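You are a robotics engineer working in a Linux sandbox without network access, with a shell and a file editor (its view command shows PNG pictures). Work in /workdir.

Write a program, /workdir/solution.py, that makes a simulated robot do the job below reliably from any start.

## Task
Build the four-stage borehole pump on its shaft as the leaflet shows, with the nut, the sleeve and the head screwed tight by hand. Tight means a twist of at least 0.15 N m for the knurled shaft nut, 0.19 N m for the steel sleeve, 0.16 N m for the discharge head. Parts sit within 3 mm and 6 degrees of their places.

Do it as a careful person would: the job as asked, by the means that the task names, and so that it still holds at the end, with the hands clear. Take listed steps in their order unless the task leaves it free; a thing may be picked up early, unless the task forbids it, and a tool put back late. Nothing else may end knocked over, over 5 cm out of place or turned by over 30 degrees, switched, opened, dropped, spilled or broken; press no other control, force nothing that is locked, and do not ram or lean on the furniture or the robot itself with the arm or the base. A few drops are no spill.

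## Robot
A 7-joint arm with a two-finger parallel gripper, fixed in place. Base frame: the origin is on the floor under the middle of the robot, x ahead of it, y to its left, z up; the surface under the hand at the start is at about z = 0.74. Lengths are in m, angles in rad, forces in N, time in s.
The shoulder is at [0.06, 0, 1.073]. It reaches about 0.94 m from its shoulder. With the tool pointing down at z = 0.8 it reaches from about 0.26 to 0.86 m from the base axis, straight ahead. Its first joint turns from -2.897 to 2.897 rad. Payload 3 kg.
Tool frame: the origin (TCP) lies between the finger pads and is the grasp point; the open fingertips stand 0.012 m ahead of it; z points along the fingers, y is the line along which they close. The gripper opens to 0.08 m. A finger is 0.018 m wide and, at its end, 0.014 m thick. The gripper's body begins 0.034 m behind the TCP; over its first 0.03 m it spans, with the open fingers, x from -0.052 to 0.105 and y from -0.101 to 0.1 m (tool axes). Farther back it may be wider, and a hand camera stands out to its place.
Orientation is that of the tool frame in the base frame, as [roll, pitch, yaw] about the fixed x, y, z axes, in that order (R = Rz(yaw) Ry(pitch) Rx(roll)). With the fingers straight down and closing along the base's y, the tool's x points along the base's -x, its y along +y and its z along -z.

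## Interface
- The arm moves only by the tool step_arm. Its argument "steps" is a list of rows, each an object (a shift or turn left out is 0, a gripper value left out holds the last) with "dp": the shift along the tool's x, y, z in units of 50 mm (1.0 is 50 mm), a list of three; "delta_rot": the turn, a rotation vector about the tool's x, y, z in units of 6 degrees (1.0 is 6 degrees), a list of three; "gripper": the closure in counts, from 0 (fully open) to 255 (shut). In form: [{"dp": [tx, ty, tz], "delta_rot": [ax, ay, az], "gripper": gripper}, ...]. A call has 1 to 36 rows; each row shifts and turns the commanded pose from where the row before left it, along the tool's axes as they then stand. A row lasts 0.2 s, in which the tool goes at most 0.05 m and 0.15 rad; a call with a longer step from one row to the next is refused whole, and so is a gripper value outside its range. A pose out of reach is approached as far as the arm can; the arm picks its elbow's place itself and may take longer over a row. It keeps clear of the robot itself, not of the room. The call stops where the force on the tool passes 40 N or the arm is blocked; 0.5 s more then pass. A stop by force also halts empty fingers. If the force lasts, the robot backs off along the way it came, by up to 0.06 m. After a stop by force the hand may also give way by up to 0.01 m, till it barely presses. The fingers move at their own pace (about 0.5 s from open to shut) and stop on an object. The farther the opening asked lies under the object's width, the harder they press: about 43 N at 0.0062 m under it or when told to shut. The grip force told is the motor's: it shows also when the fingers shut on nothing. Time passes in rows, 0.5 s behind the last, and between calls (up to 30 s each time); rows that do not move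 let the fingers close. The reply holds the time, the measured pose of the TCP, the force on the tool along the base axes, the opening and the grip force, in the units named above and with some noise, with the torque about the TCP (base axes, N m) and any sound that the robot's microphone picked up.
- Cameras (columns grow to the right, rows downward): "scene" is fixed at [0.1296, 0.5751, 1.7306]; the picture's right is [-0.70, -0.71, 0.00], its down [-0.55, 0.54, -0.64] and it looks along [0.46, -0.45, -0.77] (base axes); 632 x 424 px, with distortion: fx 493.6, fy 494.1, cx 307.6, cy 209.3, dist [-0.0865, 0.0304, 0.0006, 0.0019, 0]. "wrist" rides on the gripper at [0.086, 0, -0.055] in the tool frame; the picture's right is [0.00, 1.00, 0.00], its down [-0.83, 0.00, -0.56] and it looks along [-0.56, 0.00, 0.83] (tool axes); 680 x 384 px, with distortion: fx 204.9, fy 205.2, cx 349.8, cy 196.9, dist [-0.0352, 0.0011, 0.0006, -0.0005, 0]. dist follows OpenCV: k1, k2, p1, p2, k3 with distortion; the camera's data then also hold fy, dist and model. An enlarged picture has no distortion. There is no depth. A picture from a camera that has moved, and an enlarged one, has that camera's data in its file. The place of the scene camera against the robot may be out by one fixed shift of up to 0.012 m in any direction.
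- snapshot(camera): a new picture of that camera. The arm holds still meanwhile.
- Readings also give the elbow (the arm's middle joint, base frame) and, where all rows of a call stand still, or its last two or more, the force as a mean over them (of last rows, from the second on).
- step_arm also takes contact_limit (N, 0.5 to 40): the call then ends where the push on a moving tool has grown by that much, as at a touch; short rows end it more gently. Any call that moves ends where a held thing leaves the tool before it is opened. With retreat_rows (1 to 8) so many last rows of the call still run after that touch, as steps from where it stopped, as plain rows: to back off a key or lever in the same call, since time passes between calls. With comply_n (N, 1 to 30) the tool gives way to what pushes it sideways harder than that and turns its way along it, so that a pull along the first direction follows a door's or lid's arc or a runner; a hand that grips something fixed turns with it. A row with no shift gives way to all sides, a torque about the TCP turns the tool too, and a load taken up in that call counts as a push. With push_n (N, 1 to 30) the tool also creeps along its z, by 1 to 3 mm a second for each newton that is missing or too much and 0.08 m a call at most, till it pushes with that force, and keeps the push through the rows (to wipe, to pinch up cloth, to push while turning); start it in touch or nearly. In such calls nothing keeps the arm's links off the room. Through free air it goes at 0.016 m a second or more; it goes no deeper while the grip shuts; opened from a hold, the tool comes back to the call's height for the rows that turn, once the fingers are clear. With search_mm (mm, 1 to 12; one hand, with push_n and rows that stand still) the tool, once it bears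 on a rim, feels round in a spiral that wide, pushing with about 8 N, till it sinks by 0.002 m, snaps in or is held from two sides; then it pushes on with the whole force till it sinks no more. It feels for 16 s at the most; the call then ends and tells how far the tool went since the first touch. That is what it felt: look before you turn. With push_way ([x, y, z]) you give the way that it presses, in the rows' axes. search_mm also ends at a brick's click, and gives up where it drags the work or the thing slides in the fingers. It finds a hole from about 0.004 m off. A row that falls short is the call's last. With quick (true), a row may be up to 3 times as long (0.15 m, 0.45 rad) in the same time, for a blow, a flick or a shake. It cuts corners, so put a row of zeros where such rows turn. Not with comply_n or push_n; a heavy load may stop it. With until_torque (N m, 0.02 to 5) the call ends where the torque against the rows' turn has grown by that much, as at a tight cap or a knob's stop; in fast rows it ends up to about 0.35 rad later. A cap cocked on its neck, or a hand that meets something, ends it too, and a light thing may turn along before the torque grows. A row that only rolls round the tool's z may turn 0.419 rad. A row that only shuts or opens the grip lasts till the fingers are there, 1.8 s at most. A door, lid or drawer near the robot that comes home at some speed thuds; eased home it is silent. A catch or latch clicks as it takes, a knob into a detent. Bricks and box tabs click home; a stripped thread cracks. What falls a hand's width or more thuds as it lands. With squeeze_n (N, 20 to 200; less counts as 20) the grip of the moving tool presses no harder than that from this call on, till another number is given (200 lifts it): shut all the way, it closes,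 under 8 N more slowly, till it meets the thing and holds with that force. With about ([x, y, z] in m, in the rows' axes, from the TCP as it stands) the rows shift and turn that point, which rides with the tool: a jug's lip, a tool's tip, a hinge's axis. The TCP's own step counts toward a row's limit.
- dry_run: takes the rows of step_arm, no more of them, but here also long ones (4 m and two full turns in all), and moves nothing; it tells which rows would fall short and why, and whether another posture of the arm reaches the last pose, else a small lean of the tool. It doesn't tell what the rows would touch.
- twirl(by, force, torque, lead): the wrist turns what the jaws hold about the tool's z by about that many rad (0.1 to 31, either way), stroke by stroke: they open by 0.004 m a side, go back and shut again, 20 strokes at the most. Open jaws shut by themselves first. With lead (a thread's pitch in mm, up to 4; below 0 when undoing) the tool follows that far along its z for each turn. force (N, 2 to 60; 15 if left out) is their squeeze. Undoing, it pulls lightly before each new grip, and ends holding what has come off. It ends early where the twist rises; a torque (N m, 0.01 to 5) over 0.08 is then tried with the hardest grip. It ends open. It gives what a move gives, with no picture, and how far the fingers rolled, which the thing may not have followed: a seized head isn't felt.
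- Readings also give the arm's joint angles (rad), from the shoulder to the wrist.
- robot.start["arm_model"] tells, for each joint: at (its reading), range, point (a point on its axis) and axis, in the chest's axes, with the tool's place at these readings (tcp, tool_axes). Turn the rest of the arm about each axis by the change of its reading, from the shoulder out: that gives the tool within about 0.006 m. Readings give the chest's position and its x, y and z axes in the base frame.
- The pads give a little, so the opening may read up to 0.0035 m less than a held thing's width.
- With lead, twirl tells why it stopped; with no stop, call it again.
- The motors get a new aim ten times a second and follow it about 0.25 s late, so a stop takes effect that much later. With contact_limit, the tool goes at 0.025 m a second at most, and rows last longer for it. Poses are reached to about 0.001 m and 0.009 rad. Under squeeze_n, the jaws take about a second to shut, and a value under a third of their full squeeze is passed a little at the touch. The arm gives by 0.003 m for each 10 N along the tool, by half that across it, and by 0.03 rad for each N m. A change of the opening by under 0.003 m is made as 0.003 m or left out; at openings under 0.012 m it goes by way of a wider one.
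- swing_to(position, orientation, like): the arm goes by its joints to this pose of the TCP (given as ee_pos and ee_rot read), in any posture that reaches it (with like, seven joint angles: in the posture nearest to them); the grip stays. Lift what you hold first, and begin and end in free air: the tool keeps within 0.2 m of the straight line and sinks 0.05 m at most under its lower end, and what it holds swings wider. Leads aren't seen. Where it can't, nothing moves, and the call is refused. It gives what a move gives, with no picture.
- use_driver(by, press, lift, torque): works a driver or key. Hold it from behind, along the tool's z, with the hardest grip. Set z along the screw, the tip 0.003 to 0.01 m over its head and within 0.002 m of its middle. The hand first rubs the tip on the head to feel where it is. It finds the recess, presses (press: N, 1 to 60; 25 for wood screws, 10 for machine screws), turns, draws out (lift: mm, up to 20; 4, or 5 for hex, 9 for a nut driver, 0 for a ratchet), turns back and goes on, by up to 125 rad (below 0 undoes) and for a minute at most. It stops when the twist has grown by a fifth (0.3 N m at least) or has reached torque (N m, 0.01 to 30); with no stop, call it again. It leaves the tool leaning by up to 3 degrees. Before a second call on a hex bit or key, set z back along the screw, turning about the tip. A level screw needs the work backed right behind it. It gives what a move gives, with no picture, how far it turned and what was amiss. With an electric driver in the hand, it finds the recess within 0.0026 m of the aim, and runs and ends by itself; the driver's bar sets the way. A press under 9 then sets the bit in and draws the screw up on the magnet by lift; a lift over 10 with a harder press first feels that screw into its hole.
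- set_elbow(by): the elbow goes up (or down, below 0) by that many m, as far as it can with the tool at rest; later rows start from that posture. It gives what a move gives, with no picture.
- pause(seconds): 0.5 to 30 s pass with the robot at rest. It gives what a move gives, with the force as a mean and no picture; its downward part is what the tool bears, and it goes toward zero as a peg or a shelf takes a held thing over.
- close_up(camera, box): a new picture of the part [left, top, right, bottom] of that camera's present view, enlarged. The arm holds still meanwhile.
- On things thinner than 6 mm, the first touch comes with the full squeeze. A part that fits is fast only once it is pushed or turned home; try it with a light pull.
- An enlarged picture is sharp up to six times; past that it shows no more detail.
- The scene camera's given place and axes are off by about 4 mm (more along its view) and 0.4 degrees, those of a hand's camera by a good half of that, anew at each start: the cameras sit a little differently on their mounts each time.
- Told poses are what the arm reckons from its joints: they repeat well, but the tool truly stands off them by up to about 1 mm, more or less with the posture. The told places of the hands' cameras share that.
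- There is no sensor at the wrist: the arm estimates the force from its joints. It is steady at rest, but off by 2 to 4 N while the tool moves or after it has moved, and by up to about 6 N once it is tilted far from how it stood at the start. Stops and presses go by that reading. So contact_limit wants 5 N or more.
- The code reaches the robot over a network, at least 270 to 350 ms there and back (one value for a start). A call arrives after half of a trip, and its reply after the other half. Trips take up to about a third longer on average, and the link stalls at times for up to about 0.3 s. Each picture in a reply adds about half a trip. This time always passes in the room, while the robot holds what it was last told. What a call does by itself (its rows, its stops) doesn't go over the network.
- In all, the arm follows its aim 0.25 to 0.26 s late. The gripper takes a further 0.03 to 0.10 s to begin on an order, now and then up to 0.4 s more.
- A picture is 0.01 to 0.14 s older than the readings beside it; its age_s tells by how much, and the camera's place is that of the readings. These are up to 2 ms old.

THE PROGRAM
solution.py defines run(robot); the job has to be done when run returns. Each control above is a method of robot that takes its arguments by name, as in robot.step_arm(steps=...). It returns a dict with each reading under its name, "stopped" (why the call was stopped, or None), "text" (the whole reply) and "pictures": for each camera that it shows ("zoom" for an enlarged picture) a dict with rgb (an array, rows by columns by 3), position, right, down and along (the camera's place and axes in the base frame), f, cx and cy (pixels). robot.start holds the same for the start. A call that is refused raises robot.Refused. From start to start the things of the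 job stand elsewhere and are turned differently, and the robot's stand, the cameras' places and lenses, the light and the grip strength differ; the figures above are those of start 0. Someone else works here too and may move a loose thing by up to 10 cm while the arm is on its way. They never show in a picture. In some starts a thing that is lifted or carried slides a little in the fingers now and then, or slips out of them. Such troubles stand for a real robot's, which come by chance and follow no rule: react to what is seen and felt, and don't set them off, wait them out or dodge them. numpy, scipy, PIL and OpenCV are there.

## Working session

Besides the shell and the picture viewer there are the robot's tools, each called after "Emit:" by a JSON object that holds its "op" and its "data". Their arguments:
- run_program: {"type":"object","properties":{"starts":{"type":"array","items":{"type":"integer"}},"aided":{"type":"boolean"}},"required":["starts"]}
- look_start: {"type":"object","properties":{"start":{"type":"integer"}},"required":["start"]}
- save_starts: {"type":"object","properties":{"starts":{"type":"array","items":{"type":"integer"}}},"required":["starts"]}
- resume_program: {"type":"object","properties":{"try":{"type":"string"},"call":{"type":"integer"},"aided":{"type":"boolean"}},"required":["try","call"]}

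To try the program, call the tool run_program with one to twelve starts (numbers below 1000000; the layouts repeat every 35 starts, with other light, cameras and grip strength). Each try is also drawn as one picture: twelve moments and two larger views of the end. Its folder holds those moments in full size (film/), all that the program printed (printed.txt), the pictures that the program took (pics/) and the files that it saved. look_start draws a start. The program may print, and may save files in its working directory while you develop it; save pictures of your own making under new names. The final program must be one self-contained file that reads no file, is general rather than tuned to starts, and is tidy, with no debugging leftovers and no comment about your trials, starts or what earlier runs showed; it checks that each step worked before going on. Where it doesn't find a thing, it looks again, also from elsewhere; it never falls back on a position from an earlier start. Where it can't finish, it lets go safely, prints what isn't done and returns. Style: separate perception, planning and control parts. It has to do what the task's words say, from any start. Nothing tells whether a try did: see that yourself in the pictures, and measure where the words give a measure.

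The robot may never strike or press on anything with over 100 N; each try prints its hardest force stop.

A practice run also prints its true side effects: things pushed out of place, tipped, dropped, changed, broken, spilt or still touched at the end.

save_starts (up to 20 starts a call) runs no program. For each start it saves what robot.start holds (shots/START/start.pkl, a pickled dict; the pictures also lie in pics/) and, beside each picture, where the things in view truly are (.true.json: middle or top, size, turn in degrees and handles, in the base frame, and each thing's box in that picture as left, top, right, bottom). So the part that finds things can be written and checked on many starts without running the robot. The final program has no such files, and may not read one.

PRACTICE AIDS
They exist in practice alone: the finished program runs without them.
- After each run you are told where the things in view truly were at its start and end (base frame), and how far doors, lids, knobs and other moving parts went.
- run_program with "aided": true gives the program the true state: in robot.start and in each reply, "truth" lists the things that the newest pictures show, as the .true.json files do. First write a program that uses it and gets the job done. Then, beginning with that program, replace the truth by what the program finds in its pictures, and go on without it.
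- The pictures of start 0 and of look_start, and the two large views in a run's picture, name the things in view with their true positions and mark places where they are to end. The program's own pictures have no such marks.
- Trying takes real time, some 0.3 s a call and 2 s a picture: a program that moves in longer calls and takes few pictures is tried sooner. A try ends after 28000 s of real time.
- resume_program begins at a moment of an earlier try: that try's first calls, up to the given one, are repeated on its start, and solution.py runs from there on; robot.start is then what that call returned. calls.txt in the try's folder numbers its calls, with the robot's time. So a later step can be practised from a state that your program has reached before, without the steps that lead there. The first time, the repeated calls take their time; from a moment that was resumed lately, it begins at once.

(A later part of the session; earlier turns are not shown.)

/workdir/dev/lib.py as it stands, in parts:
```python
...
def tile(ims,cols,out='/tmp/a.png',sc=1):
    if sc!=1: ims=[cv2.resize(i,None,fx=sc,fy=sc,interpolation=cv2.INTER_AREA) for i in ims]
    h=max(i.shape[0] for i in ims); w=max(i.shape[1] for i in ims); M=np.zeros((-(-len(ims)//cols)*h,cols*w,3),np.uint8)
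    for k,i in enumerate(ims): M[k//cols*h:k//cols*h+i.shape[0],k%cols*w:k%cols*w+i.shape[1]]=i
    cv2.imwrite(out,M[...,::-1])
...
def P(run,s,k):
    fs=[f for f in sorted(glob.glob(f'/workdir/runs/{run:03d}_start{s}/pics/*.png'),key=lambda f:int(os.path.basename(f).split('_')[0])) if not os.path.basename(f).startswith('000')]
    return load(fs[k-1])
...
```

Emit:
{"op": "run_program", "data": {"starts": [36,38,39,40,42,44,46,47,48,49,50,54]}}

```text
start 36: the program ran to its end; ended at 1141 s after 449 calls; force stops 0; side effects: none; picture: runs/038_start36/film.png
truly, at the start (base frame, m): stage impeller middle [0.431, 0.337, 0.751], turned 95.0 degrees; diffuser bowl middle [0.532, 0.357, 0.751], turned 31.0 degrees; stage impeller middle [0.19, 0.396, 0.751], turned 77.0 degrees; diffuser bowl middle [0.653, 0.322, 0.751], turned -137.0 degrees; stage impeller middle [0.328, 0.602, 0.751], turned 143.0 degrees; diffuser bowl middle [0.333, 0.379, 0.751], turned 134.0 degrees; stage impeller middle [0.259, 0.432, 0.751], turned 111.0 degrees; diffuser bowl middle [0.69, 0.237, 0.751], turned -164.0 degrees; shaft bush middle [0.589, 0.581, 0.746], turned 170.0 degrees; valve seat middle [0.301, 0.809, 0.758], turned 29.0 degrees; check valve middle [0.42, 0.554, 0.752], turned 115.0 degrees; knurled shaft nut middle [0.539, 0.534, 0.746], turned -105.0 degrees; steel sleeve middle [0.778, 0.343, 0.768], turned 129.0 degrees; discharge head middle [0.603, 0.485, 0.759], turned 64.0 degrees
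truly, at the end (base frame, m): valve seat middle [0.463, 0.463, 0.899], turned -4.0 degrees; check valve middle [0.463, 0.463, 0.925], turned 105.0 degrees; steel sleeve middle [0.463, 0.463, 0.856], turned -26.0 degrees; discharge head middle [0.463, 0.463, 0.939], turned 89.0 degrees; leaflet middle [0.656, 0.734, 0.873], turned -47.0 degrees
]   on pump [0.2323 0.4928 0.7548] 0.3821307524389661 0.96
[444 1112 p97]    feel [-0.1507 -0.6086 -0.6548] [ 1.2 -1.5  1.9]
[445 1113 p97]    settle [0.3493 0.2914 0.6452] [ 0.3208 -0.055   0.1383]
[446 1137 p97]    ! the twist at the wrist rose to the torque asked for None [0.4628 0.4629 0.9563] [-0.2  1.7 -0.8] 0.0653 
[446 1137 p97]    twirl [0.4628 0.4629 0.9563] 0.0653 1.92 3
[448 1139 p98]   on pump [0.1127 0.4464 0.1999] 0.03470789475543729 0.98
The pump is built.
END [449, 1141.3, 98]

start 38: the program ran to its end; ended at 1509 s after 582 calls; force stops 0; side effects: none; picture: runs/038_start38/film.png
truly, at the start (base frame, m): stage impeller middle [0.62, -0.213, 0.751], turned -87.0 degrees; diffuser bowl middle [0.736, -0.218, 0.751], turned -36.0 degrees; stage impeller middle [0.637, 0.206, 0.751], turned -94.0 degrees; diffuser bowl middle [0.416, -0.124, 0.751], turned -172.0 degrees; stage impeller middle [0.701, 0.19, 0.751], turned -80.0 degrees; diffuser bowl middle [0.593, -0.391, 0.751], turned -41.0 degrees; stage impeller middle [0.501, -0.015, 0.751], turned -68.0 degrees; diffuser bowl middle [0.797, -0.316, 0.751], turned -158.0 degrees; shaft bush middle [0.556, 0.316, 0.746], turned 29.0 degrees; valve seat middle [0.705, 0.089, 0.758], turned 109.0 degrees; check valve middle [0.56, 0.103, 0.752], turned -171.0 degrees; knurled shaft nut middle [0.745, -0.076, 0.746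], turned -22.0 degrees; steel sleeve middle [0.44, -0.342, 0.768], turned 35.0 degrees; discharge head middle [0.675, -0.31, 0.759], turned -91.0 degrees
truly, at the end (base frame, m): valve seat middle [0.605, -0.1, 0.899], turned 93.0 degrees; check valve middle [0.605, -0.099, 0.925], turned 172.0 degrees; steel sleeve middle [0.605, -0.1, 0.856], turned -56.0 degrees; discharge head middle [0.605, -0.1, 0.939], turned -70.0 degrees; leaflet middle [0.942, 0.015, 0.873], turned -101.0 degrees
64 -0.0438  0.0862] 0.34738810255414015 0.97
[577 1481 p116]    feel [-0.0959 -0.3808  0.1138] [-0.9  0.5  2. ]
[578 1482 p116]    settle [-0.0959 -0.1808  0.2138] [0.1081 0.0446 0.23  ]
[579 1505 p116]    ! the twist at the wrist rose to the torque asked for None [ 0.6049 -0.0997  0.9551] [-0.4 -0.2  0.6] 0.065 
[579 1505 p116]    twirl [ 0.6049 -0.0997  0.9551] 0.065 0.593 3
[581 1507 p117]   on pump [ 0.0966 -0.1424  0.2805] 0.43139930675092314 0.95
The pump is built.
END [582, 1509.2, 117]

start 39: the program ran to its end; ended at 639 s after 348 calls; force stops 0; side effects: none; picture: runs/038_start39/film.png
truly, at the start (base frame, m): stage impeller middle [0.425, 0.587, 0.751], turned 34.0 degrees; diffuser bowl middle [0.368, 0.341, 0.751], turned -123.0 degrees; stage impeller middle [0.296, 0.503, 0.751], turned -104.0 degrees; diffuser bowl middle [0.451, 0.199, 0.751], turned 112.0 degrees; stage impeller middle [0.17, 0.587, 0.751], turned -47.0 degrees; diffuser bowl middle [0.574, 0.132, 0.751], turned 136.0 degrees; stage impeller middle [0.24, 0.684, 0.751], turned -169.0 degrees; diffuser bowl middle [0.627, 0.212, 0.751], turned 141.0 degrees; shaft bush middle [0.66, 0.386, 0.746], turned -57.0 degrees; valve seat middle [0.361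, 0.639, 0.758], turned 174.0 degrees; check valve middle [0.547, 0.61, 0.752], turned 6.0 degrees; knurled shaft nut middle [0.466, 0.545, 0.746], turned 30.0 degrees; steel sleeve middle [0.808, 0.34, 0.768], turned -177.0 degrees; discharge head middle [0.623, 0.477, 0.759], turned 152.0 degrees
truly, at the end (base frame, m): diffuser bowl middle [0.498, 0.429, 0.804], turned -125.0 degrees; diffuser bowl middle [0.499, 0.427, 0.826], turned 128.0 degrees; diffuser bowl middle [0.499, 0.428, 0.87], turned 171.0 degrees; diffuser bowl middle [0.498, 0.428, 0.848], turned 168.0 degrees; valve seat middle [0.361, 0.639, 0.758], turned 174.0 degrees; check valve middle [0.547, 0.61, 0.752], turned 6.0 degrees; knurled shaft nut middle [0.503, 0.426, 0.906], turned 34.0 degrees; steel sleeve middle [0.808, 0.34, 0.768], turned -177.0 degrees; discharge head middle [0.623, 0.477, 0.759], turned 152.0 degrees; leaflet middle [0.705, 0.725, 0.873], turned -42.0 degrees
ep_arm", steps=rows[first:first + ROWS_PER_CALL], **options))
               ~~~~~~~~~^^^^^^^^^^^^^^^^^^^^^^^^^^^^^^^^^^^^^^^^^^^^^^^^^^^^^^^^^^^^^^^^
  File "solution.py", line 1307, in _ask
    return getattr(self.robot, control)(**arguments)
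           ~~~~~~~~~~~~~~~~~~~~~~~~~~~~^^^^^^^^^^^^^
  File "solution.py", line 1994, in f
    if GUARD[1] > 4 + GUARD[0]: raise RuntimeError("guard")
                                ^^^^^^^^^^^^^^^^^^^^^^^^^^^
RuntimeError: guard

END [349, 638.4, 102]

start 40: the program ran to its end; ended at 1521 s after 604 calls; force stops 0; side effects: none; picture: runs/038_start40/film.png
truly, at the start (base frame, m): stage impeller middle [0.698, 0.527, 0.751], turned -135.0 degrees; diffuser bowl middle [0.567, 0.216, 0.751], turned 52.0 degrees; stage impeller middle [0.369, 0.209, 0.751], turned -171.0 degrees; diffuser bowl middle [0.648, 0.161, 0.751], turned 91.0 degrees; stage impeller middle [0.487, 0.258, 0.751], turned -87.0 degrees; diffuser bowl middle [0.768, 0.25, 0.751], turned -156.0 degrees; stage impeller middle [0.328, 0.419, 0.751], turned 180.0 degrees; diffuser bowl middle [0.539, 0.456, 0.751], turned 51.0 degrees; shaft bush middle [0.503, 0.383, 0.746], turned 156.0 degrees; valve seat middle [0.47, 0.496, 0.758], turned 159.0 degrees; check valve middle [0.811, 0.183, 0.752], turned 106.0 degrees; knurled shaft nut middle [0.626, 0.445, 0.746], turned 114.0 degrees; steel sleeve middle [0.801, 0.023, 0.768], turned 6.0 degrees; discharge head middle [0.696, 0.385, 0.759], turned -143.0 degrees
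truly, at the end (base frame, m): valve seat middle [0.604, 0.322, 0.899], turned 134.0 degrees; check valve middle [0.604, 0.323, 0.925], turned 120.0 degrees; steel sleeve middle [0.605, 0.322, 0.856], turned 1.0 degrees; discharge head middle [0.605, 0.322, 0.939], turned -115.0 degrees; leaflet middle [0.9, 0.532, 0.873], turned -43.0 degrees
ump [-0.0047 -0.1233  0.8027] 0.30138511593911205 0.96
[597 1490 p119]    feel [-0.4616  0.3413 -0.3027] [0.8 0.9 1.5]
[600 1493 p119]    settle [0.5384 0.0413 0.0973] [-0.044  -0.1111  0.1476]
[601 1518 p119]    ! the twist at the wrist rose to the torque asked for None [0.6044 0.321  0.956 ] [-0.8  0.  -0.2] 0.0643 
[601 1518 p119]    twirl [0.6044 0.321  0.956 ] 0.0643 1.222 3
[603 1519 p120]   on pump [0.3148 0.2247 0.6465] 0.39166417716060614 0.93
The pump is built.
END [604, 1521.2, 120]

start 42: the program ran to its end; ended at 1480 s after 585 calls; force stops 0; side effects: none; picture: runs/038_start42/film.png
truly, at the start (base frame, m): stage impeller middle [0.663, 0.242, 0.751], turned 94.0 degrees; diffuser bowl middle [0.478, -0.103, 0.751], turned -74.0 degrees; stage impeller middle [0.469, -0.024, 0.751], turned -43.0 degrees; diffuser bowl middle [0.664, -0.24, 0.751], turned 124.0 degrees; stage impeller middle [0.658, 0.063, 0.751], turned 115.0 degrees; diffuser bowl middle [0.542, -0.224, 0.751], turned 16.0 degrees; stage impeller middle [0.405, -0.162, 0.751], turned -170.0 degrees; diffuser bowl middle [0.529, -0.31, 0.751], turned 138.0 degrees; shaft bush middle [0.511, 0.212, 0.746], turned -150.0 degrees; valve seat middle [0.585, 0.142, 0.758], turned -164.0 degrees; check valve middle [0.714, 0.129, 0.752], turned 123.0 degrees; knurled shaft nut middle [0.726, -0.063, 0.746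], turned 47.0 degrees; steel sleeve middle [0.794, -0.43, 0.768], turned -51.0 degrees; discharge head middle [0.776, -0.15, 0.759], turned -102.0 degrees
truly, at the end (base frame, m): valve seat middle [0.605, -0.1, 0.899], turned 166.0 degrees; check valve middle [0.605, -0.1, 0.925], turned 102.0 degrees; steel sleeve middle [0.605, -0.1, 0.856], turned -52.0 degrees; discharge head middle [0.605, -0.1, 0.939], turned -100.0 degrees; leaflet middle [0.965, -0.109, 0.873], turned -101.0 degrees
0.0942  0.8224] 0.2692810489927839 0.96
[580 1450 p118]    feel [ 0.0963 -0.0158  0.1776] [ 0.5 -1.   1.4]
[581 1451 p118]    settle [-0.0037  0.2842 -0.9224] [ 0.2639 -0.1589  0.2606]
[582 1476 p118]    ! the twist at the wrist rose to the torque asked for None [ 0.6044 -0.1009  0.9553] [-0.5 -0.9  0.3] 0.0646 
[582 1476 p118]    twirl [ 0.6044 -0.1009  0.9553] 0.0646 1.222 3
[584 1478 p119]   on pump [ 0.4386 -0.2357  0.4964] 0.22152547893458463 0.95
The pump is built.
END [585, 1479.9, 119]

start 44: the program ran to its end; ended at 1720 s after 677 calls; force stops 0; side effects: none; picture: runs/038_start44/film.png
truly, at the start (base frame, m): stage impeller middle [0.528, 0.165, 0.751], turned -7.0 degrees; diffuser bowl middle [0.629, 0.221, 0.751], turned 1.0 degrees; stage impeller middle [0.374, 0.417, 0.751], turned -4.0 degrees; diffuser bowl middle [0.865, 0.18, 0.751], turned 11.0 degrees; stage impeller middle [0.57, 0.098, 0.751], turned -125.0 degrees; diffuser bowl middle [0.777, 0.276, 0.751], turned -148.0 degrees; stage impeller middle [0.46, 0.327, 0.751], turned -46.0 degrees; diffuser bowl middle [0.926, 0.066, 0.751], turned 126.0 degrees; shaft bush middle [0.729, 0.457, 0.746], turned 84.0 degrees; valve seat middle [0.499, 0.433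, 0.758], turned 77.0 degrees; check valve middle [0.623, 0.532, 0.752], turned 68.0 degrees; knurled shaft nut middle [0.639, 0.463, 0.746], turned -141.0 degrees; steel sleeve middle [0.702, 0.053, 0.768], turned -6.0 degrees; discharge head middle [0.744, 0.359, 0.759], turned -38.0 degrees
truly, at the end (base frame, m): valve seat middle [0.605, 0.322, 0.899], turned 74.0 degrees; check valve middle [0.606, 0.322, 0.925], turned 56.0 degrees; steel sleeve middle [0.605, 0.322, 0.856], turned 11.0 degrees; discharge head middle [0.605, 0.322, 0.939], turned -24.0 degrees; leaflet middle [0.783, 0.596, 0.873], turned -44.0 degrees
3106 -0.1154  0.9857] 0.33259702574555955 0.96
[671 1690 p132]    feel [ 0.4625 -0.5443  0.1143] [-3.2  0.3 -1.9]
[673 1692 p132]    settle [ 0.3625 -0.2443  0.0143] [ 0.0716 -0.0566 -0.1304]
[674 1716 p132]    ! the twist at the wrist rose to the torque asked for None [0.6045 0.322  0.9558] [-1.4  0.6 -1. ] 0.0646 
[674 1716 p132]    twirl [0.6045 0.322  0.9558] 0.0646 1.484 3
[676 1718 p133]   on pump [-0.0752  0.0879  0.5098] 0.4440842763287257 0.97
The pump is built.
END [677, 1720.2, 133]

start 46: the program ran to its end; ended at 1637 s after 638 calls; force stops 0; side effects: none; picture: runs/038_start46/film.png
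truly, at the start (base frame, m): stage impeller middle [0.289, 0.616, 0.751], turned -32.0 degrees; diffuser bowl middle [0.614, 0.302, 0.751], turned -56.0 degrees; stage impeller middle [0.447, 0.633, 0.751], turned -44.0 degrees; diffuser bowl middle [0.51, 0.247, 0.751], turned -124.0 degrees; stage impeller middle [0.81, 0.472, 0.751], turned 79.0 degrees; diffuser bowl middle [0.853, 0.387, 0.751], turned -7.0 degrees; stage impeller middle [0.493, 0.34, 0.751], turned 84.0 degrees; diffuser bowl middle [0.773, 0.317, 0.751], turned 50.0 degrees; shaft bush middle [0.345, 0.338, 0.746], turned -62.0 degrees; valve seat middle [0.365, 0.545, 0.758], turned -49.0 degrees; check valve middle [0.415, 0.735, 0.752], turned -157.0 degrees; knurled shaft nut middle [0.613, 0.558, 0.746], turned -3.0 degrees; steel sleeve middle [0.71, 0.176, 0.768], turned -30.0 degrees; discharge head middle [0.64, 0.416, 0.759], turned 137.0 degrees
truly, at the end (base frame, m): valve seat middle [0.534, 0.463, 0.899], turned -65.0 degrees; check valve middle [0.534, 0.463, 0.925], turned 179.0 degrees; steel sleeve middle [0.534, 0.463, 0.856], turned -57.0 degrees; discharge head middle [0.534, 0.463, 0.939], turned 165.0 degrees; leaflet middle [0.677, 0.735, 0.873], turned -34.0 degrees
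 0.0144 -0.1443  0.4839] 0.3497244379674284 0.94
[632 1607 p128]    feel [-0.3844 -0.4401  0.3161] [-0.1 -1.3  0.3]
[634 1609 p128]    settle [-0.0844  0.2599  0.1161] [ 0.036 -0.142  0.175]
[635 1633 p128]    ! the twist at the wrist rose to the torque asked for None [0.5346 0.4627 0.955 ] [-0.7 -1.5  0.4] 0.0639 
[635 1633 p128]    twirl [0.5346 0.4627 0.955 ] 0.0639 1.484 3
[637 1635 p129]   on pump [ 0.2048 -0.1891 -0.0362] 0.43291080986693997 0.96
The pump is built.
END [638, 1637.1, 129]

start 47: the program ran to its end; ended at 1704 s after 685 calls; force stops 1, the hardest at 40 N; side effects: none; picture: runs/038_start47/film.png
truly, at the start (base frame, m): stage impeller middle [0.52, 0.201, 0.751], turned -172.0 degrees; diffuser bowl middle [0.44, 0.275, 0.751], turned -43.0 degrees; stage impeller middle [0.41, 0.398, 0.751], turned 122.0 degrees; diffuser bowl middle [0.602, 0.166, 0.751], turned 64.0 degrees; stage impeller middle [0.761, 0.403, 0.751], turned 14.0 degrees; diffuser bowl middle [0.586, 0.494, 0.751], turned -5.0 degrees; stage impeller middle [0.39, 0.59, 0.751], turned -127.0 degrees; diffuser bowl middle [0.741, 0.239, 0.751], turned 180.0 degrees; shaft bush middle [0.739, 0.477, 0.746], turned -142.0 degrees; valve seat middle [0.463, 0.533, 0.758], turned 138.0 degrees; check valve middle [0.42, 0.661, 0.752], turned 75.0 degrees; knurled shaft nut middle [0.686, 0.44, 0.746], turned 57.0 degrees; steel sleeve middle [0.712, 0.099, 0.768], turned -31.0 degrees; discharge head middle [0.7, 0.338, 0.759], turned -19.0 degrees
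truly, at the end (base frame, m): valve seat middle [0.569, 0.357, 0.899], turned 125.0 degrees; check valve middle [0.569, 0.357, 0.925], turned 122.0 degrees; steel sleeve middle [0.569, 0.357, 0.856], turned 176.0 degrees; discharge head middle [0.569, 0.357, 0.939], turned 12.0 degrees; leaflet middle [0.788, 0.63, 0.873], turned -41.0 degrees
.2191 -0.1378  0.4139] 0.3062542226992591 0.95
[679 1671 p142]    feel [-0.4341 -0.0968  0.1861] [-0.1 -0.2 -0.1]
[681 1674 p142]    settle [ 0.1659 -0.1968  0.2861] [-0.0194  0.0129  0.0427]
[682 1700 p142]    ! the twist at the wrist rose to the torque asked for None [0.5692 0.3571 0.9551] [ 0.1  0.7 -0.5] 0.0652 
[682 1700 p142]    twirl [0.5692 0.3571 0.9551] 0.0652 2.548 3
[684 1701 p143]   on pump [ 0.0652 -0.0913 -0.1613] 0.5483218440929052 0.97
The pump is built.
END [685, 1703.5, 143]

start 48: the program ran to its end; ended at 1164 s after 747 calls; force stops 0; side effects: none; picture: runs/038_start48/film.png
truly, at the start (base frame, m): stage impeller middle [0.517, -0.239, 0.751], turned 18.0 degrees; diffuser bowl middle [0.726, -0.229, 0.751], turned 5.0 degrees; stage impeller middle [0.689, -0.14, 0.751], turned 97.0 degrees; diffuser bowl middle [0.591, -0.316, 0.751], turned 91.0 degrees; stage impeller middle [0.481, -0.12, 0.751], turned 171.0 degrees; diffuser bowl middle [0.407, -0.23, 0.751], turned -113.0 degrees; stage impeller middle [0.646, -0.236, 0.751], turned -12.0 degrees; diffuser bowl middle [0.562, -0.441, 0.751], turned -76.0 degrees; shaft bush middle [0.584, 0.036, 0.746], turned 56.0 degrees; valve seat middle [0.653, 0.165, 0.758], turned -120.0 degrees; check valve middle [0.653, 0.012, 0.752], turned 47.0 degrees; knurled shaft nut middle [0.776, -0.09, 0.746], turned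 90.0 degrees; steel sleeve middle [0.605, -0.554, 0.768], turned -10.0 degrees; discharge head middle [0.717, -0.395, 0.759], turned 39.0 degrees
truly, at the end (base frame, m): stage impeller middle [0.405, -0.391, 0.751], turned -19.0 degrees; diffuser bowl middle [0.726, -0.229, 0.751], turned 5.0 degrees; stage impeller middle [0.521, 0.292, 0.751], turned 122.0 degrees; diffuser bowl middle [0.591, -0.316, 0.751], turned 91.0 degrees; stage impeller middle [0.48, -0.005, 0.751], turned -151.0 degrees; diffuser bowl middle [0.407, -0.23, 0.751], turned -113.0 degrees; stage impeller middle [0.485, 0.133, 0.751], turned 47.0 degrees; diffuser bowl middle [0.562, -0.441, 0.751], turned -76.0 degrees; shaft bush middle [0.584, 0.036, 0.746], turned 56.0 degrees; valve seat middle [0.653, 0.165, 0.758], turned -120.0 degrees; check valve middle [0.653, 0.012, 0.752], turned 47.0 degrees; knurled shaft nut middle [0.776, -0.09, 0.746], turned 90.0 degrees; steel sleeve middle [0.605, -0.554, 0.768], turned -10.0 degrees; discharge head middle [0.717, -0.395, 0.759], turned 39.0 degrees
e impeller, diffuser bowl, shaft bush, shaft nut, valve seat, check valve, steel sleeve, discharge head.
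[740 1149 p118]   set down [-0.0092  0.4199  0.7697  0.0001 -0.0408  0.0019] 0
[743 1155 p119]   in hand [ 0.0821  0.2206 -0.3186] [-0.0624  0.4875 -0.6458] 0.79
[744 1158 p119]    ! stopped in row 4: the force on the tool changed by as much as was aske None [ 0.4802 -0.0039  0.7701] [ 0.   0.6 -1.4] 0.0148 
[744 1158 p119]    feel [ 0.3  -0.03  1.37] [ 0.   0.6 -1.4]
END [747, 1164.3, 119]

start 49: the program ran to its end; ended at 1321 s after 548 calls; force stops 0; side effects: none; picture: runs/038_start49/film.png
truly, at the start (base frame, m): stage impeller middle [0.45, 0.629, 0.751], turned 91.0 degrees; diffuser bowl middle [0.857, 0.27, 0.751], turned -20.0 degrees; stage impeller middle [0.584, 0.592, 0.751], turned 177.0 degrees; diffuser bowl middle [0.892, 0.166, 0.751], turned -64.0 degrees; stage impeller middle [0.427, 0.503, 0.751], turned -154.0 degrees; diffuser bowl middle [0.791, 0.111, 0.751], turned 173.0 degrees; stage impeller middle [0.388, 0.37, 0.751], turned 175.0 degrees; diffuser bowl middle [0.455, 0.221, 0.751], turned -74.0 degrees; shaft bush middle [0.74, 0.336, 0.746], turned -109.0 degrees; valve seat middle [0.377, 0.571, 0.758], turned -84.0 degrees; check valve middle [0.614, 0.537, 0.752], turned 41.0 degrees; knurled shaft nut middle [0.537, 0.487, 0.746], turned 178.0 degrees; steel sleeve middle [0.663, 0.168, 0.768], turned -172.0 degrees; discharge head middle [0.745, 0.453, 0.759], turned -125.0 degrees
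truly, at the end (base frame, m): valve seat middle [0.569, 0.357, 0.899], turned -109.0 degrees; check valve middle [0.569, 0.358, 0.925], turned 36.0 degrees; steel sleeve middle [0.569, 0.357, 0.856], turned 47.0 degrees; discharge head middle [0.569, 0.357, 0.939], turned -136.0 degrees; leaflet middle [0.817, 0.631, 0.873], turned -35.0 degrees
 [0.1694 0.0859 0.426 ] 0.18657574989073697 0.97
[543 1293 p122]    feel [ 0.1174 -0.1102 -0.026 ] [0.  0.6 0.6]
[544 1294 p122]    settle [ 0.1174 -0.1102  0.274 ] [-0.0831 -0.0823  0.0321]
[545 1317 p122]    ! the twist at the wrist rose to the torque asked for None [0.569  0.3564 0.9553] [-0.3 -0.4 -0.3] 0.0646 
[545 1317 p122]    twirl [0.569  0.3564 0.9553] 0.0646 0.593 3
[547 1319 p123]   on pump [-0.0485  0.1523  0.1934] 0.27827370271255236 0.93
The pump is built.
END [548, 1320.9, 123]

start 50: the program ran to its end; ended at 1033 s after 423 calls; force stops 0; side effects: none; picture: runs/038_start50/film.png
truly, at the start (base frame, m): stage impeller middle [0.717, 0.226, 0.751], turned 88.0 degrees; diffuser bowl middle [0.551, 0.088, 0.751], turned 150.0 degrees; stage impeller middle [0.774, 0.1, 0.751], turned 81.0 degrees; diffuser bowl middle [0.67, -0.183, 0.751], turned 128.0 degrees; stage impeller middle [0.798, -0.129, 0.751], turned -133.0 degrees; diffuser bowl middle [0.615, -0.298, 0.751], turned -178.0 degrees; stage impeller middle [0.665, 0.075, 0.751], turned 14.0 degrees; diffuser bowl middle [0.454, -0.426, 0.751], turned 16.0 degrees; shaft bush middle [0.825, 0.045, 0.746], turned -109.0 degrees; valve seat middle [0.446, 0.157, 0.758], turned 151.0 degrees; check valve middle [0.532, -0.18, 0.752], turned -34.0 degrees; knurled shaft nut middle [0.674, -0.011, 0.746],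 turned 123.0 degrees; steel sleeve middle [0.423, -0.106, 0.768], turned 179.0 degrees; discharge head middle [0.754, -0.227, 0.759], turned -95.0 degrees
truly, at the end (base frame, m): valve seat middle [0.605, -0.101, 0.899], turned 122.0 degrees; check valve middle [0.605, -0.101, 0.925], turned -24.0 degrees; steel sleeve middle [0.605, -0.1, 0.856], turned 110.0 degrees; discharge head middle [0.605, -0.1, 0.939], turned -88.0 degrees; leaflet middle [0.967, -0.155, 0.873], turned -88.0 degrees
-0.1552 -0.4183  0.0321] 0.3106210066338592 0.95
[417 1014 p84]    feel [0.1352 0.2433 0.0679] [-0.1  2.4 -0.3]
[419 1016 p84]    settle [ 0.0352  0.2433 -0.4321] [-0.2643 -0.1434 -0.1683]
[420 1028 p84]    ! the twist at the wrist rose to the torque asked for None [ 0.6043 -0.099   0.9543] [ 1.2  0.6 -0.2] 0.0647 
[420 1028 p84]    twirl [ 0.6043 -0.099   0.9543] 0.0647 0.017 2
[422 1030 p85]   on pump [ 0.029  -0.1279 -0.0628] 0.34410577964866873 0.93
The pump is built.
END [423, 1032.4, 85]

start 54: the program ran to its end; ended at 1476 s after 602 calls; force stops 0; side effects: none; picture: runs/038_start54/film.png
truly, at the start (base frame, m): stage impeller middle [0.798, 0.21, 0.751], turned -173.0 degrees; diffuser bowl middle [0.653, 0.123, 0.751], turned -20.0 degrees; stage impeller middle [0.648, 0.245, 0.751], turned -106.0 degrees; diffuser bowl middle [0.575, -0.152, 0.751], turned -29.0 degrees; stage impeller middle [0.659, -0.184, 0.751], turned 88.0 degrees; diffuser bowl middle [0.572, -0.276, 0.751], turned -27.0 degrees; stage impeller middle [0.517, 0.046, 0.751], turned 48.0 degrees; diffuser bowl middle [0.477, -0.147, 0.751], turned 103.0 degrees; shaft bush middle [0.711, 0.001, 0.746], turned -35.0 degrees; valve seat middle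 [0.459, -0.05, 0.758], turned -118.0 degrees; check valve middle [0.582, 0.245, 0.752], turned -92.0 degrees; knurled shaft nut middle [0.725, -0.047, 0.746], turned -69.0 degrees; steel sleeve middle [0.705, -0.288, 0.768], turned 31.0 degrees; discharge head middle [0.799, -0.054, 0.759], turned 94.0 degrees
truly, at the end (base frame, m): valve seat middle [0.605, -0.05, 0.899], turned -109.0 degrees; check valve middle [0.605, -0.049, 0.925], turned -123.0 degrees; steel sleeve middle [0.605, -0.05, 0.856], turned -27.0 degrees; discharge head middle [0.605, -0.05, 0.939], turned 90.0 degrees; leaflet middle [0.965, -0.065, 0.873], turned -83.0 degrees
.0995 -0.0077] 0.46870050840221295 0.98
[597 1450 p118]    feel [ 0.255   0.3622 -0.3923] [ 0.8  0.1 -0.4]
[598 1451 p118]    settle [ 0.155  -0.4378  0.1077] [ 0.1435 -0.2922 -0.0267]
[599 1472 p118]    ! the twist at the wrist rose to the torque asked for None [ 0.6051 -0.0503  0.955 ] [-0.3  1.  -0.2] 0.0646 
[599 1472 p118]    twirl [ 0.6051 -0.0503  0.955 ] 0.0646 0.192 2
[601 1474 p119]   on pump [-0.1413  0.0815  0.0431] 0.33162793402049096 0.99
The pump is built.
END [602, 1475.9, 119]
```

```bash
cd /workdir; head -8 runs/038_start48/printed.txt | cut -c1-220; sed -n 9,40p runs/038_start48/printed.txt | cut -c1-180; echo; grep -h "^.*calib\|] hex" runs/038_*/printed.txt | cut -c1-160
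```

```text
[5 4 p4] stand [ 0.6088 -0.1506  0.74  ] 0.0085 0.9313868091649574
[17 25 p12] calib [ 0.605  -0.1503  0.74  ] 0.0093 [ 0.0005 -0.0035  0.0007  0.0001 -0.0058 -0.003 ] 0.955568185012055
[17 25 p12] hex 49.55
[17 25 p12] leaflet [ 0.83   -0.0128  0.74  ]
[30 56 p18] survey [('seat', 0.659, 0.171), ('valve', 0.646, 0.01), ('impeller', 0.685, -0.136), ('bowl', 0.407, -0.232), ('impeller', 0.509, -0.24), ('impeller', 0.473, -0.124), ('bush', 0.577, 0.033), ('sleeve', 0.606,
[30 56 p18] STEP 0 stage impeller [-0.387, 0.449, -0.372, 1.511, 0.169, 1.216, -0.096]
[32 65 p19]   look stage impeller [ 0.6895 -0.1411  0.751 ] [ 4.47 -4.78] 0 [0.91, 0.91, 0.6]
[33 65 p19]   grasp [-0.2205  0.6451  0.764   0.022   0.1731 -0.1265] False 0.034 3.2
[34 72 p19]    elbow [-0.06  0.34 -0.17  1.81  0.06  1.   -0.04] [0.2411, -0.025, 1.3441] time_s: 71.9
ee_pos: [0.6834, -0.1356, 0.9991]
ee_rot: [-3.138, 0.002, 2.926]
force: [0.2, 0.1, -0.6
[36 74 p20]   hover [-6.63 -5.04] 0.08
Step 1: the stage impeller is no longer where it was.
[36 74 p20] STEP 0 stage impeller [-0.073, 0.733, -0.176, 1.644, 0.171, 0.956, 0.012]
[38 78 p21]   look stage impeller [ 0.6681 -0.1218  0.76  ] [-21.47  19.29] 90 [0.14, 0.14, 0.18, 0.42, 0.22]
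[41 90 p23]   look stage impeller [ 0.6462 -0.2377  0.751 ] [ 1.21 -1.32] 0 [0.91, 0.91, 0.56]
[42 90 p23]   grasp [-0.39  0.63  0.76 -0.   -0.    1.74] True 0.034 0.8
[44 99 p23]    elbow [-0.33  0.32 -0.06  1.82  0.01  1.   -1.75] [0.2268, -0.062, 1.347] time_s: 99.2
ee_pos: [0.6471, -0.2373, 1.0]
ee_rot: [3.138, -0.007, -1.785]
force: [2.2, 0.6, 0.0]
t
[46 101 p24]   hover [-0.21  2.86] 0.84
[47 106 p24]    feel [ 0.13   -0.1088 -0.6   ] [0.8 1.8 0.9]
[48 107 p24]    grip 0.0152 29.3
[51 112 p25]   in hand [-0.05  1.53 -0.64] [ 0.114  -0.0562  0.4624] 0.85
[52 115 p25]    settle [-0.0794 -0.0271 -1.0502] [ 0.2213 -0.1123  0.1942]
[53 116 p25]    feel [ 0.5206 -0.2271  0.5498] [1.  1.4 0. ]
[58 122 p25]    settle [-0.3794 -0.1271 -0.3502] [ 0.2409 -0.1661  0.194 ]
[59 124 p25]    ! stopped in row 3: the force on the tool changed by as much as was aske None [ 0.6063 -0.1499  0.912 ] [-0.5  0.9  2.1] 0.0152 
[59 124 p25]    feel [-0.18 -0.13 36.  ] [-0.5  0.9  2.1]
[59 124 p25]   foot at 149.05
[60 126 p25]    feel [ 0.7206  0.1729 -0.0502] [ 0.3  1.3 -0.6]
[62 127 p26]   in hand [-0.3994 -0.0106 -0.3554] [ 0.0149 -0.7322 -0.7978] 0.82
[64 130 p26]    settle [0.3852 0.0996 0.2022] [-0.4062 -0.0891 -0.2141]
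[65 132 p26]    feel [-0.4148  0.3996 -0.3978] [ 1.9 -0.6 -0.2]
[66 133 p26]    settle [-0.2148 -0.2004  0.0022] [-0.0649  0.1495  0.243 ]
[67 135 p26]    ! stopped in row 3: the force on the tool changed by as much as was aske None [ 0.6061 -0.1495  0.9123] [-2.2  3.3  3.3] 0.0152 
[67 135 p26]    feel [-0.41  0.4  36.3 ] [-2.2  3.3  3.3]

[17 25 p12] calib [0.4635 0.4611 0.74  ] 0.7901 [-0.0008 -0.0023  0.0025  0.0064  0.0019  0.0011] 0.9693996863881211
[17 25 p12] hex 48.56
[17 25 p12] calib [ 0.6038 -0.1004  0.74  ] 1.57 [ 0.      0.0014  0.0025  0.0033 -0.0005 -0.0007] 0.9730616038646833
[17 25 p12] hex 59.18
[17 26 p12] calib [0.4988 0.4266 0.74  ] 0.7872 [-0.0011 -0.0026  0.008   0.0021 -0.0012  0.0002] 0.949179532005037
[17 26 p12] hex 44.53
[17 24 p12] calib [0.6044 0.3218 0.74  ] 0.7951 [-0.0007  0.0015 -0.0006 -0.0017  0.0005  0.0002] 0.9638744689548868
[17 24 p12] hex 45.52
[17 24 p12] calib [ 0.6052 -0.101   0.74  ] -0.0011 [0.0001 0.0012 0.0011 0.0005 0.0007 0.001 ] 0.9705129606720042
[17 24 p12] hex -0.5597
[17 26 p12] calib [0.6059 0.3218 0.74  ] 0.7854 [-0.0006  0.0002 -0.0024  0.003  -0.0011  0.0009] 0.9676130046896848
[17 26 p12] hex 45.24
[17 26 p12] calib [0.5335 0.4631 0.74  ] 0.7867 [-0.0018 -0.0027 -0.0047 -0.0032  0.0024  0.0009] 0.9478035214053605
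[17 26 p12] hex 44.13
[17 24 p12] calib [0.57   0.3585 0.74  ] 0.7872 [-0.0014 -0.0009  0.0013 -0.0015 -0.001  -0.0001] 0.9498242574637243
[17 24 p12] hex 44.83
[17 25 p12] calib [ 0.605  -0.1503  0.74  ] 0.0093 [ 0.0005 -0.0035  0.0007  0.0001 -0.0058 -0.003 ] 0.955568185012055
[17 25 p12] hex 49.55
[17 26 p12] calib [0.5699 0.357  0.74  ] 0.7871 [-0.0024 -0.0024  0.0017  0.0037  0.0002 -0.0018] 0.9432069828598113
[17 26 p12] hex 44.27
[17 25 p12] calib [ 0.6056 -0.0996  0.74  ] 0.0057 [ 0.0003 -0.003   0.0009  0.      0.0012  0.0015] 0.9687924386218739
[17 25 p12] hex 0.7926
[17 24 p12] calib [ 0.6045 -0.0498  0.74  ] 0.0012 [ 0.0001  0.      0.0007  0.0041 -0.001  -0.0007] 0.9547067646049333
[17 24 p12] hex 57.49
```

```bash
cd /workdir; grep -n "STEP 9" -A36 runs/038_start39/printed.txt | cut -c1-200 | head -50; cat dev/lib.py
```

```text
157:[272 492 p71] STEP 9 shaft nut [0.431, 0.361, 0.363, 1.951, -0.169, 0.862, -1.552]
158-[275 498 p72]   look shaft nut [0.4663 0.5432 0.746 ] [ 0.8222 -1.0851] 0 [0.97, 0.97]
159-[276 498 p72]   grasp [0.93 0.68 0.75 0.   0.   1.69] True 0.04 0.0
160-[277 501 p72]    elbow [ 0.57  0.5   0.43  1.6  -0.22  1.09 -1.53] [0.2241, 0.147, 1.3141] time_s: 500.8
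161-ee_pos: [0.4661, 0.5444, 1.0]
162-ee_rot: [3.138, 0.004, -0.55]
163-force: [0.8, -0.5, -0.5]
164-t
165-[279 503 p73]   hover [0.6226 0.2548] 0.95
166-[280 507 p73]    feel [-0.0211 -0.5369  0.7   ] [-0.1  0.4 -0.1]
167-[281 508 p73]    grip 0.0211 25.0
168-[284 513 p74]   in hand [-2.96  1.33  2.03] [-0.0169  0.0253  0.    ] 0.89
169-[285 515 p74]    settle [ 0.1057 -0.1245  0.4776] [-0.1019 -0.3105 -0.1462]
170-[286 516 p74]    feel [ 0.0057 -0.2245 -0.8224] [-1.1  0.9 -0.5]
171-[289 520 p74]    settle [-0.0943  0.2755  0.0776] [ 0.0797 -0.3701 -0.2036]
172-[290 521 p74]    ! stopped in row 3: the force on the tool changed by as much as was aske None [0.5024 0.4254 0.9193] [ 0.4  0.5 -1.2] 0.0208 
173-[290 521 p74]    feel [0.51 0.08 8.78] [ 0.4  0.5 -1.2]
174-[290 521 p74]   foot at 161.58
175-[293 524 p75]   on pump [ 0.123   0.2152 -0.45  ] 0.2685477923141672 0.35
176-[295 526 p76]   on pump [ 0.126   0.1358 -1.1081] 0.2368341735653213 0.34
177-Step 10: the shaft nut is not in its place.
178:[295 526 p76] STEP 9 shaft nut [0.386, 0.339, 0.41, 1.95, -0.173, 0.887, -1.642]
179-[297 528 p77]   on pump [ 0.1252  0.2101 -0.345 ] 0.29447569021906606 0.39
180-[299 529 p78]   on pump [ 0.11  0.24 -1.34] 0.16926638784750758 0.34
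181-[312 556 p84] survey [('valve', 0.544, 0.606), ('seat', 0.366, 0.648), ('sleeve', 0.81, 0.338), ('head', 0.621, 0.475)]
182-[314 561 p85]   look discharge head [0.623  0.4758 0.7592] [1.71 0.89] 0 [0.96, 0.96, 0.5]
183-[324 585 p90] survey [('sleeve', 0.81, 0.338), ('seat', 0.364, 0.639), ('valve', 0.544, 0.609), ('nut', 0.623, 0.457)]
184-[326 589 p91]   look discharge head [0.6228 0.4758 0.7592] [-0.2 18.5] 0 [0.41, 0.41, 0.99, 0.48]
185-[332 604 p94] survey [('sleeve', 0.809, 0.337), ('seat', 0.359, 0.64), ('valve', 0.547, 0.604), ('nut', 0.631, 0.457)]
186-[334 608 p95]   look discharge head [0.6229 0.4755 0.7592] [-8.3  18.35] 0 [0.38, 0.38, 1.0, 0.49]
187-[346 634 p101] survey [('valve', 0.544, 0.606), ('seat', 0.369, 0.648), ('sleeve', 0.809, 0.339), ('head', 0.623, 0.473)]
188-[348 638 p102]   look discharge head [0.6228 0.476  0.7592] [0.1  2.96] 0 [0.95, 0.95, 0.49]
189-[1] += 1; return _survey(self, *a, **k)
190-                          ~~~~~~~^^^^^^^^^^^^^^^
191-  File "solution.py", line 1588, in survey
192-    self.look_from(tool_pose(away + turn + shift, radius, 1.06))
193-    ~~~~~~~~~~~~~~^^^^^^^^^^^^^^^^^^^^^^^^^^^^^^^^^^^^^^^^^^^^^^
194-  File "solution.py", line 1526, in look_from
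195-    self.go(viewpoint, opening=0.08)
196-    ~~~~~~~^^^^^^^^^^^^^^^^^^^^^^^^^
197-  File "solution.py", line 1518, in go
198-    arm.move(way[-1], pace, opening, via=way[1:-1])
199-    ~~~~~~~~^^^^^^^^^^^^^^^^^^^^^^^^^^^^^^^^^^^^^^^
200-  File "solution.py", line 1341, in move
201-    self._follow(goal, pace, opening, via)
202-    ~~~~~~~~~~~~^^^^^^^^^^^^^^^^^^^^^^^^^^
203-  File "solution.py", line 1331, in _follow
204-    self._read(self._ask("step_arm", steps=rows[first:first + ROWS_PER_CALL], **options))
205-               ~~~~~~~~~^^^^^^^^^^^^^^^^^^^^^^^^^^^^^^^^^^^^^^^^^^^^^^^^^^^^^^^^^^^^^^^^
206-  File "solution.py", line 1307, in _ask
import sys,glob,json,os,pickle
sys.path.insert(0,'/workdir/dev')
for _f in sorted(glob.glob('/workdir/dev/src/*.py')): exec(compile(open(_f).read(),_f,'exec'))
from cam import load
def log(*a): pass
np.set_printoptions(precision=4,suppress=True,linewidth=160)
def rundir(run): return glob.glob(f'/workdir/runs/{run:03d}_*')[0]
def pic(run,n): return load(glob.glob(f'{rundir(run)}/pics/{n:03d}_*.png')[0])
def overlay(v,items,sc=1.0):
    im=cv2.resize(v.rgb,None,fx=sc,fy=sc,interpolation=cv2.INTER_CUBIC)
    for shape,pose in items:
        X,T=edges_in_view(v,shape,pose)
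        for p in (v.project(pose.apply(X))+.5)*sc-.5: cv2.circle(im,(int(p[0]*16),int(p[1]*16)),12,(0,255,0),-1,cv2.LINE_AA,4)
    return im
def tile(ims,cols,out='/tmp/a.png',sc=1):
    if sc!=1: ims=[cv2.resize(i,None,fx=sc,fy=sc,interpolation=cv2.INTER_AREA) for i in ims]
    h=max(i.shape[0] for i in ims); w=max(i.shape[1] for i in ims); M=np.zeros((-(-len(ims)//cols)*h,cols*w,3),np.uint8)
    for k,i in enumerate(ims): M[k//cols*h:k//cols*h+i.shape[0],k%cols*w:k%cols*w+i.shape[1]]=i
    cv2.imwrite(out,M[...,::-1])
def peaks(views,pose,rs,zs,sides=0,k=10,shape=None,centres=[(0,0)],turn=0):
    from scipy.ndimage import maximum_filter
    M=np.zeros((len(zs),len(rs)))
    a=(np.arange(72)+.5)/72*2*np.pi; nm=(np.floor(a*sides/(2*np.pi))+.5)*2*np.pi/sides if sides else a
    U=np.c_[np.cos(a+turn),np.sin(a+turn),0*a]/np.cos(a-nm)[:,None]; T=np.c_[-np.sin(nm+turn),np.cos(nm+turn),0*a]@pose.R.T
    for c in centres:
      X=pose.apply((rs[None,:,None,None]*U+zs[:,None,None,None]*UP+[*c,0])*MM)
      for v in views: M+=np.sqrt(v.contrast(v.project(X),v.normals(X,T),.7)).mean(-1)/len(views)/len(centres)
    I=np.argwhere(M==maximum_filter(M,5)); I=sorted(I,key=lambda i:-M[tuple(i)])[:k]
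    return [(round(float(rs[j]),1),round(float(zs[i]),1),round(float(M[i,j]),2)) for i,j in I]
KN={'stage impeller':'impeller','diffuser bowl':'bowl','shaft bush':'bush','valve seat':'seat','check valve':'valve','knurled shaft nut':'nut','steel sleeve':'sleeve','discharge head':'head'}
def truth(s):
    T={}
    for c in('scene','wrist'):
        d=json.load(open(f'/workdir/shots/{s}/pics/000_{c}.true.json'))
        for t in d['things']: T[(t['name'],tuple(t['centre']))]=t
    return list(T.values())
def start(s): return pickle.load(open(f'/workdir/shots/{s}/start.pkl','rb'))
KK=dict(impeller=IMPELLER,bowl=BOWL,bush=BUSH,seat=SEAT,valve=VALVE,nut=NUT,sleeve=SLEEVE,head=HEAD)
COL=dict(bench=(40,70,40),grey=(120,120,120),red=(255,0,0),blue=(0,0,255),brass=(180,120,0),yellow=(255,255,0),dark=(120,0,120),pale=(255,255,255),steel=(0,200,200))
def show(p):
    im=np.zeros(p.in_view.shape+(3,),np.uint8); im[p.masks['open']]=60
    for k,c in COL.items(): im[p.masks[k]]=c
    return im
def start_views(s):
    st=start(s); tool=Pose(np.array(st['ee_pos']),Rotation.from_euler('xyz',st['ee_rot']).as_matrix())
    return View(st['pictures']['scene']),View(st['pictures']['wrist'],screen=hand_screen(tool,.08))
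def P(run,s,k):
    fs=[f for f in sorted(glob.glob(f'/workdir/runs/{run:03d}_start{s}/pics/*.png'),key=lambda f:int(os.path.basename(f).split('_')[0])) if not os.path.basename(f).startswith('000')]
    return load(fs[k-1])
def ST(run,s):
    return pickle.load(open(sorted(glob.glob(f'/workdir/runs/{run:03d}_start{s}/state*.pkl'))[0],'rb'))
def V(run,s,k,opening=None):
    p=P(run,s,k); v=View(p,ST(run,s)['mount'])
    return v
def toolof(v):
    T=Pose(WRIST_CAMERA,np.array([[0,1,0],[-.8290,0,-.5592],[-.5592,0,.8290]]).T)
    return v.told@T.inverse()
import re
def events(run,s,what,kind):
    out=[];cur=''
    for l in open(f'/workdir/runs/{run:03d}_start{s}/printed.txt'):
        m=re.search(r'STEP \d+ (\w+ \w+)',l)
        if m: cur=m[1]
        m=re.search(r'p(\d+)\]   '+what,l)
        if m and cur==kind.name: out.append((int(m[1]),l.strip()))
    return out
def centre_at(v,z):
    d=v.pose.R@np.r_[(v.size/2-v.centre)/v.focal,1]; return v.pose.p+d*(z-v.pose.p[2])/d[2]
RUNS=[(26,1),(26,2),(32,1),(32,3),(32,4),(32,5)]
def bench_of(run,s,which=-1):
    fs=sorted(glob.glob(f'/workdir/runs/{run:03d}_start{s}/state*.pkl'),key=lambda f:int(re.findall(r'state(\d+)',f)[0]))
    d=pickle.load(open(fs[which],'rb')); K={x.kind.name:x.kind for x in STEPS}
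    B=Bench(Pose(*d['stand']),d['leaflet'] and Pose(*d['leaflet'])); B.top=d['top']; B.stack_top=d['stack']; B.middle=d['middle']; B.things=[Thing(K[n],Pose(*p)) for n,p in d['things']]
    return B
```

```bash
cd /workdir; grep "in hand" runs/038_start39/printed.txt | cut -c1-120; cat > /tmp/x1.py <<'E'
exec(open('/workdir/dev/lib.py').read())
ims=[P(38,39,k)['rgb'] for k in (73,74,75,76)]+[P(38,48,k)['rgb'] for k in (6,8,10,12)]
tile(ims,2,sc=1)
print([i.shape for i in ims])
E
python3 /tmp/x1.py
```

```text
[40 81 p21]   in hand [ 0.135  -1.2811 -0.5426] [ 0.0251 -0.3564  0.2331] 0.88
[59 114 p25]   in hand [-0.32   -1.2714  0.5557] [ 0.0533 -0.3361 -0.0001] 0.87
[78 150 p29]   in hand [-0.0006 -0.6295 -0.1713] [ 0.0418 -0.4332  0.2233] 0.89
[98 185 p33]   in hand [-0.2311 -0.7119  0.6099] [ 0.0648 -0.3944 -0.    ] 0.87
[122 229 p37]   in hand [-0.344  -0.2356 -0.2065] [ 0.0298 -0.3783  0.4637] 0.89
[146 270 p41]   in hand [-0.7141 -1.1138  0.5646] [ 0.038 -0.281 -0.   ] 0.85
[200 369 p55]   in hand [-0.8849 -1.108   0.1505] [-0.0008 -0.4473  0.5433] 0.88
[219 403 p59]   in hand [ 0.4565 -1.1181  0.6078] [ 0.0295 -0.198  -0.    ] 0.85
[251 458 p67]   in hand [0.2652 0.2727 0.1084] [-0.0073  0.2012  0.    ] 0.94
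[265 483 p70]   in hand [-0.4501  1.1897  0.0973] [-0.0567 -0.0749 -0.    ] 0.83
[284 513 p74]   in hand [-2.96  1.33  2.03] [-0.0169  0.0253  0.    ] 0.89
[(385, 680, 3), (385, 680, 3), (385, 680, 3), (385, 680, 3), (385, 680, 3), (385, 680, 3), (385, 680, 3), (385, 680, 3)]
```

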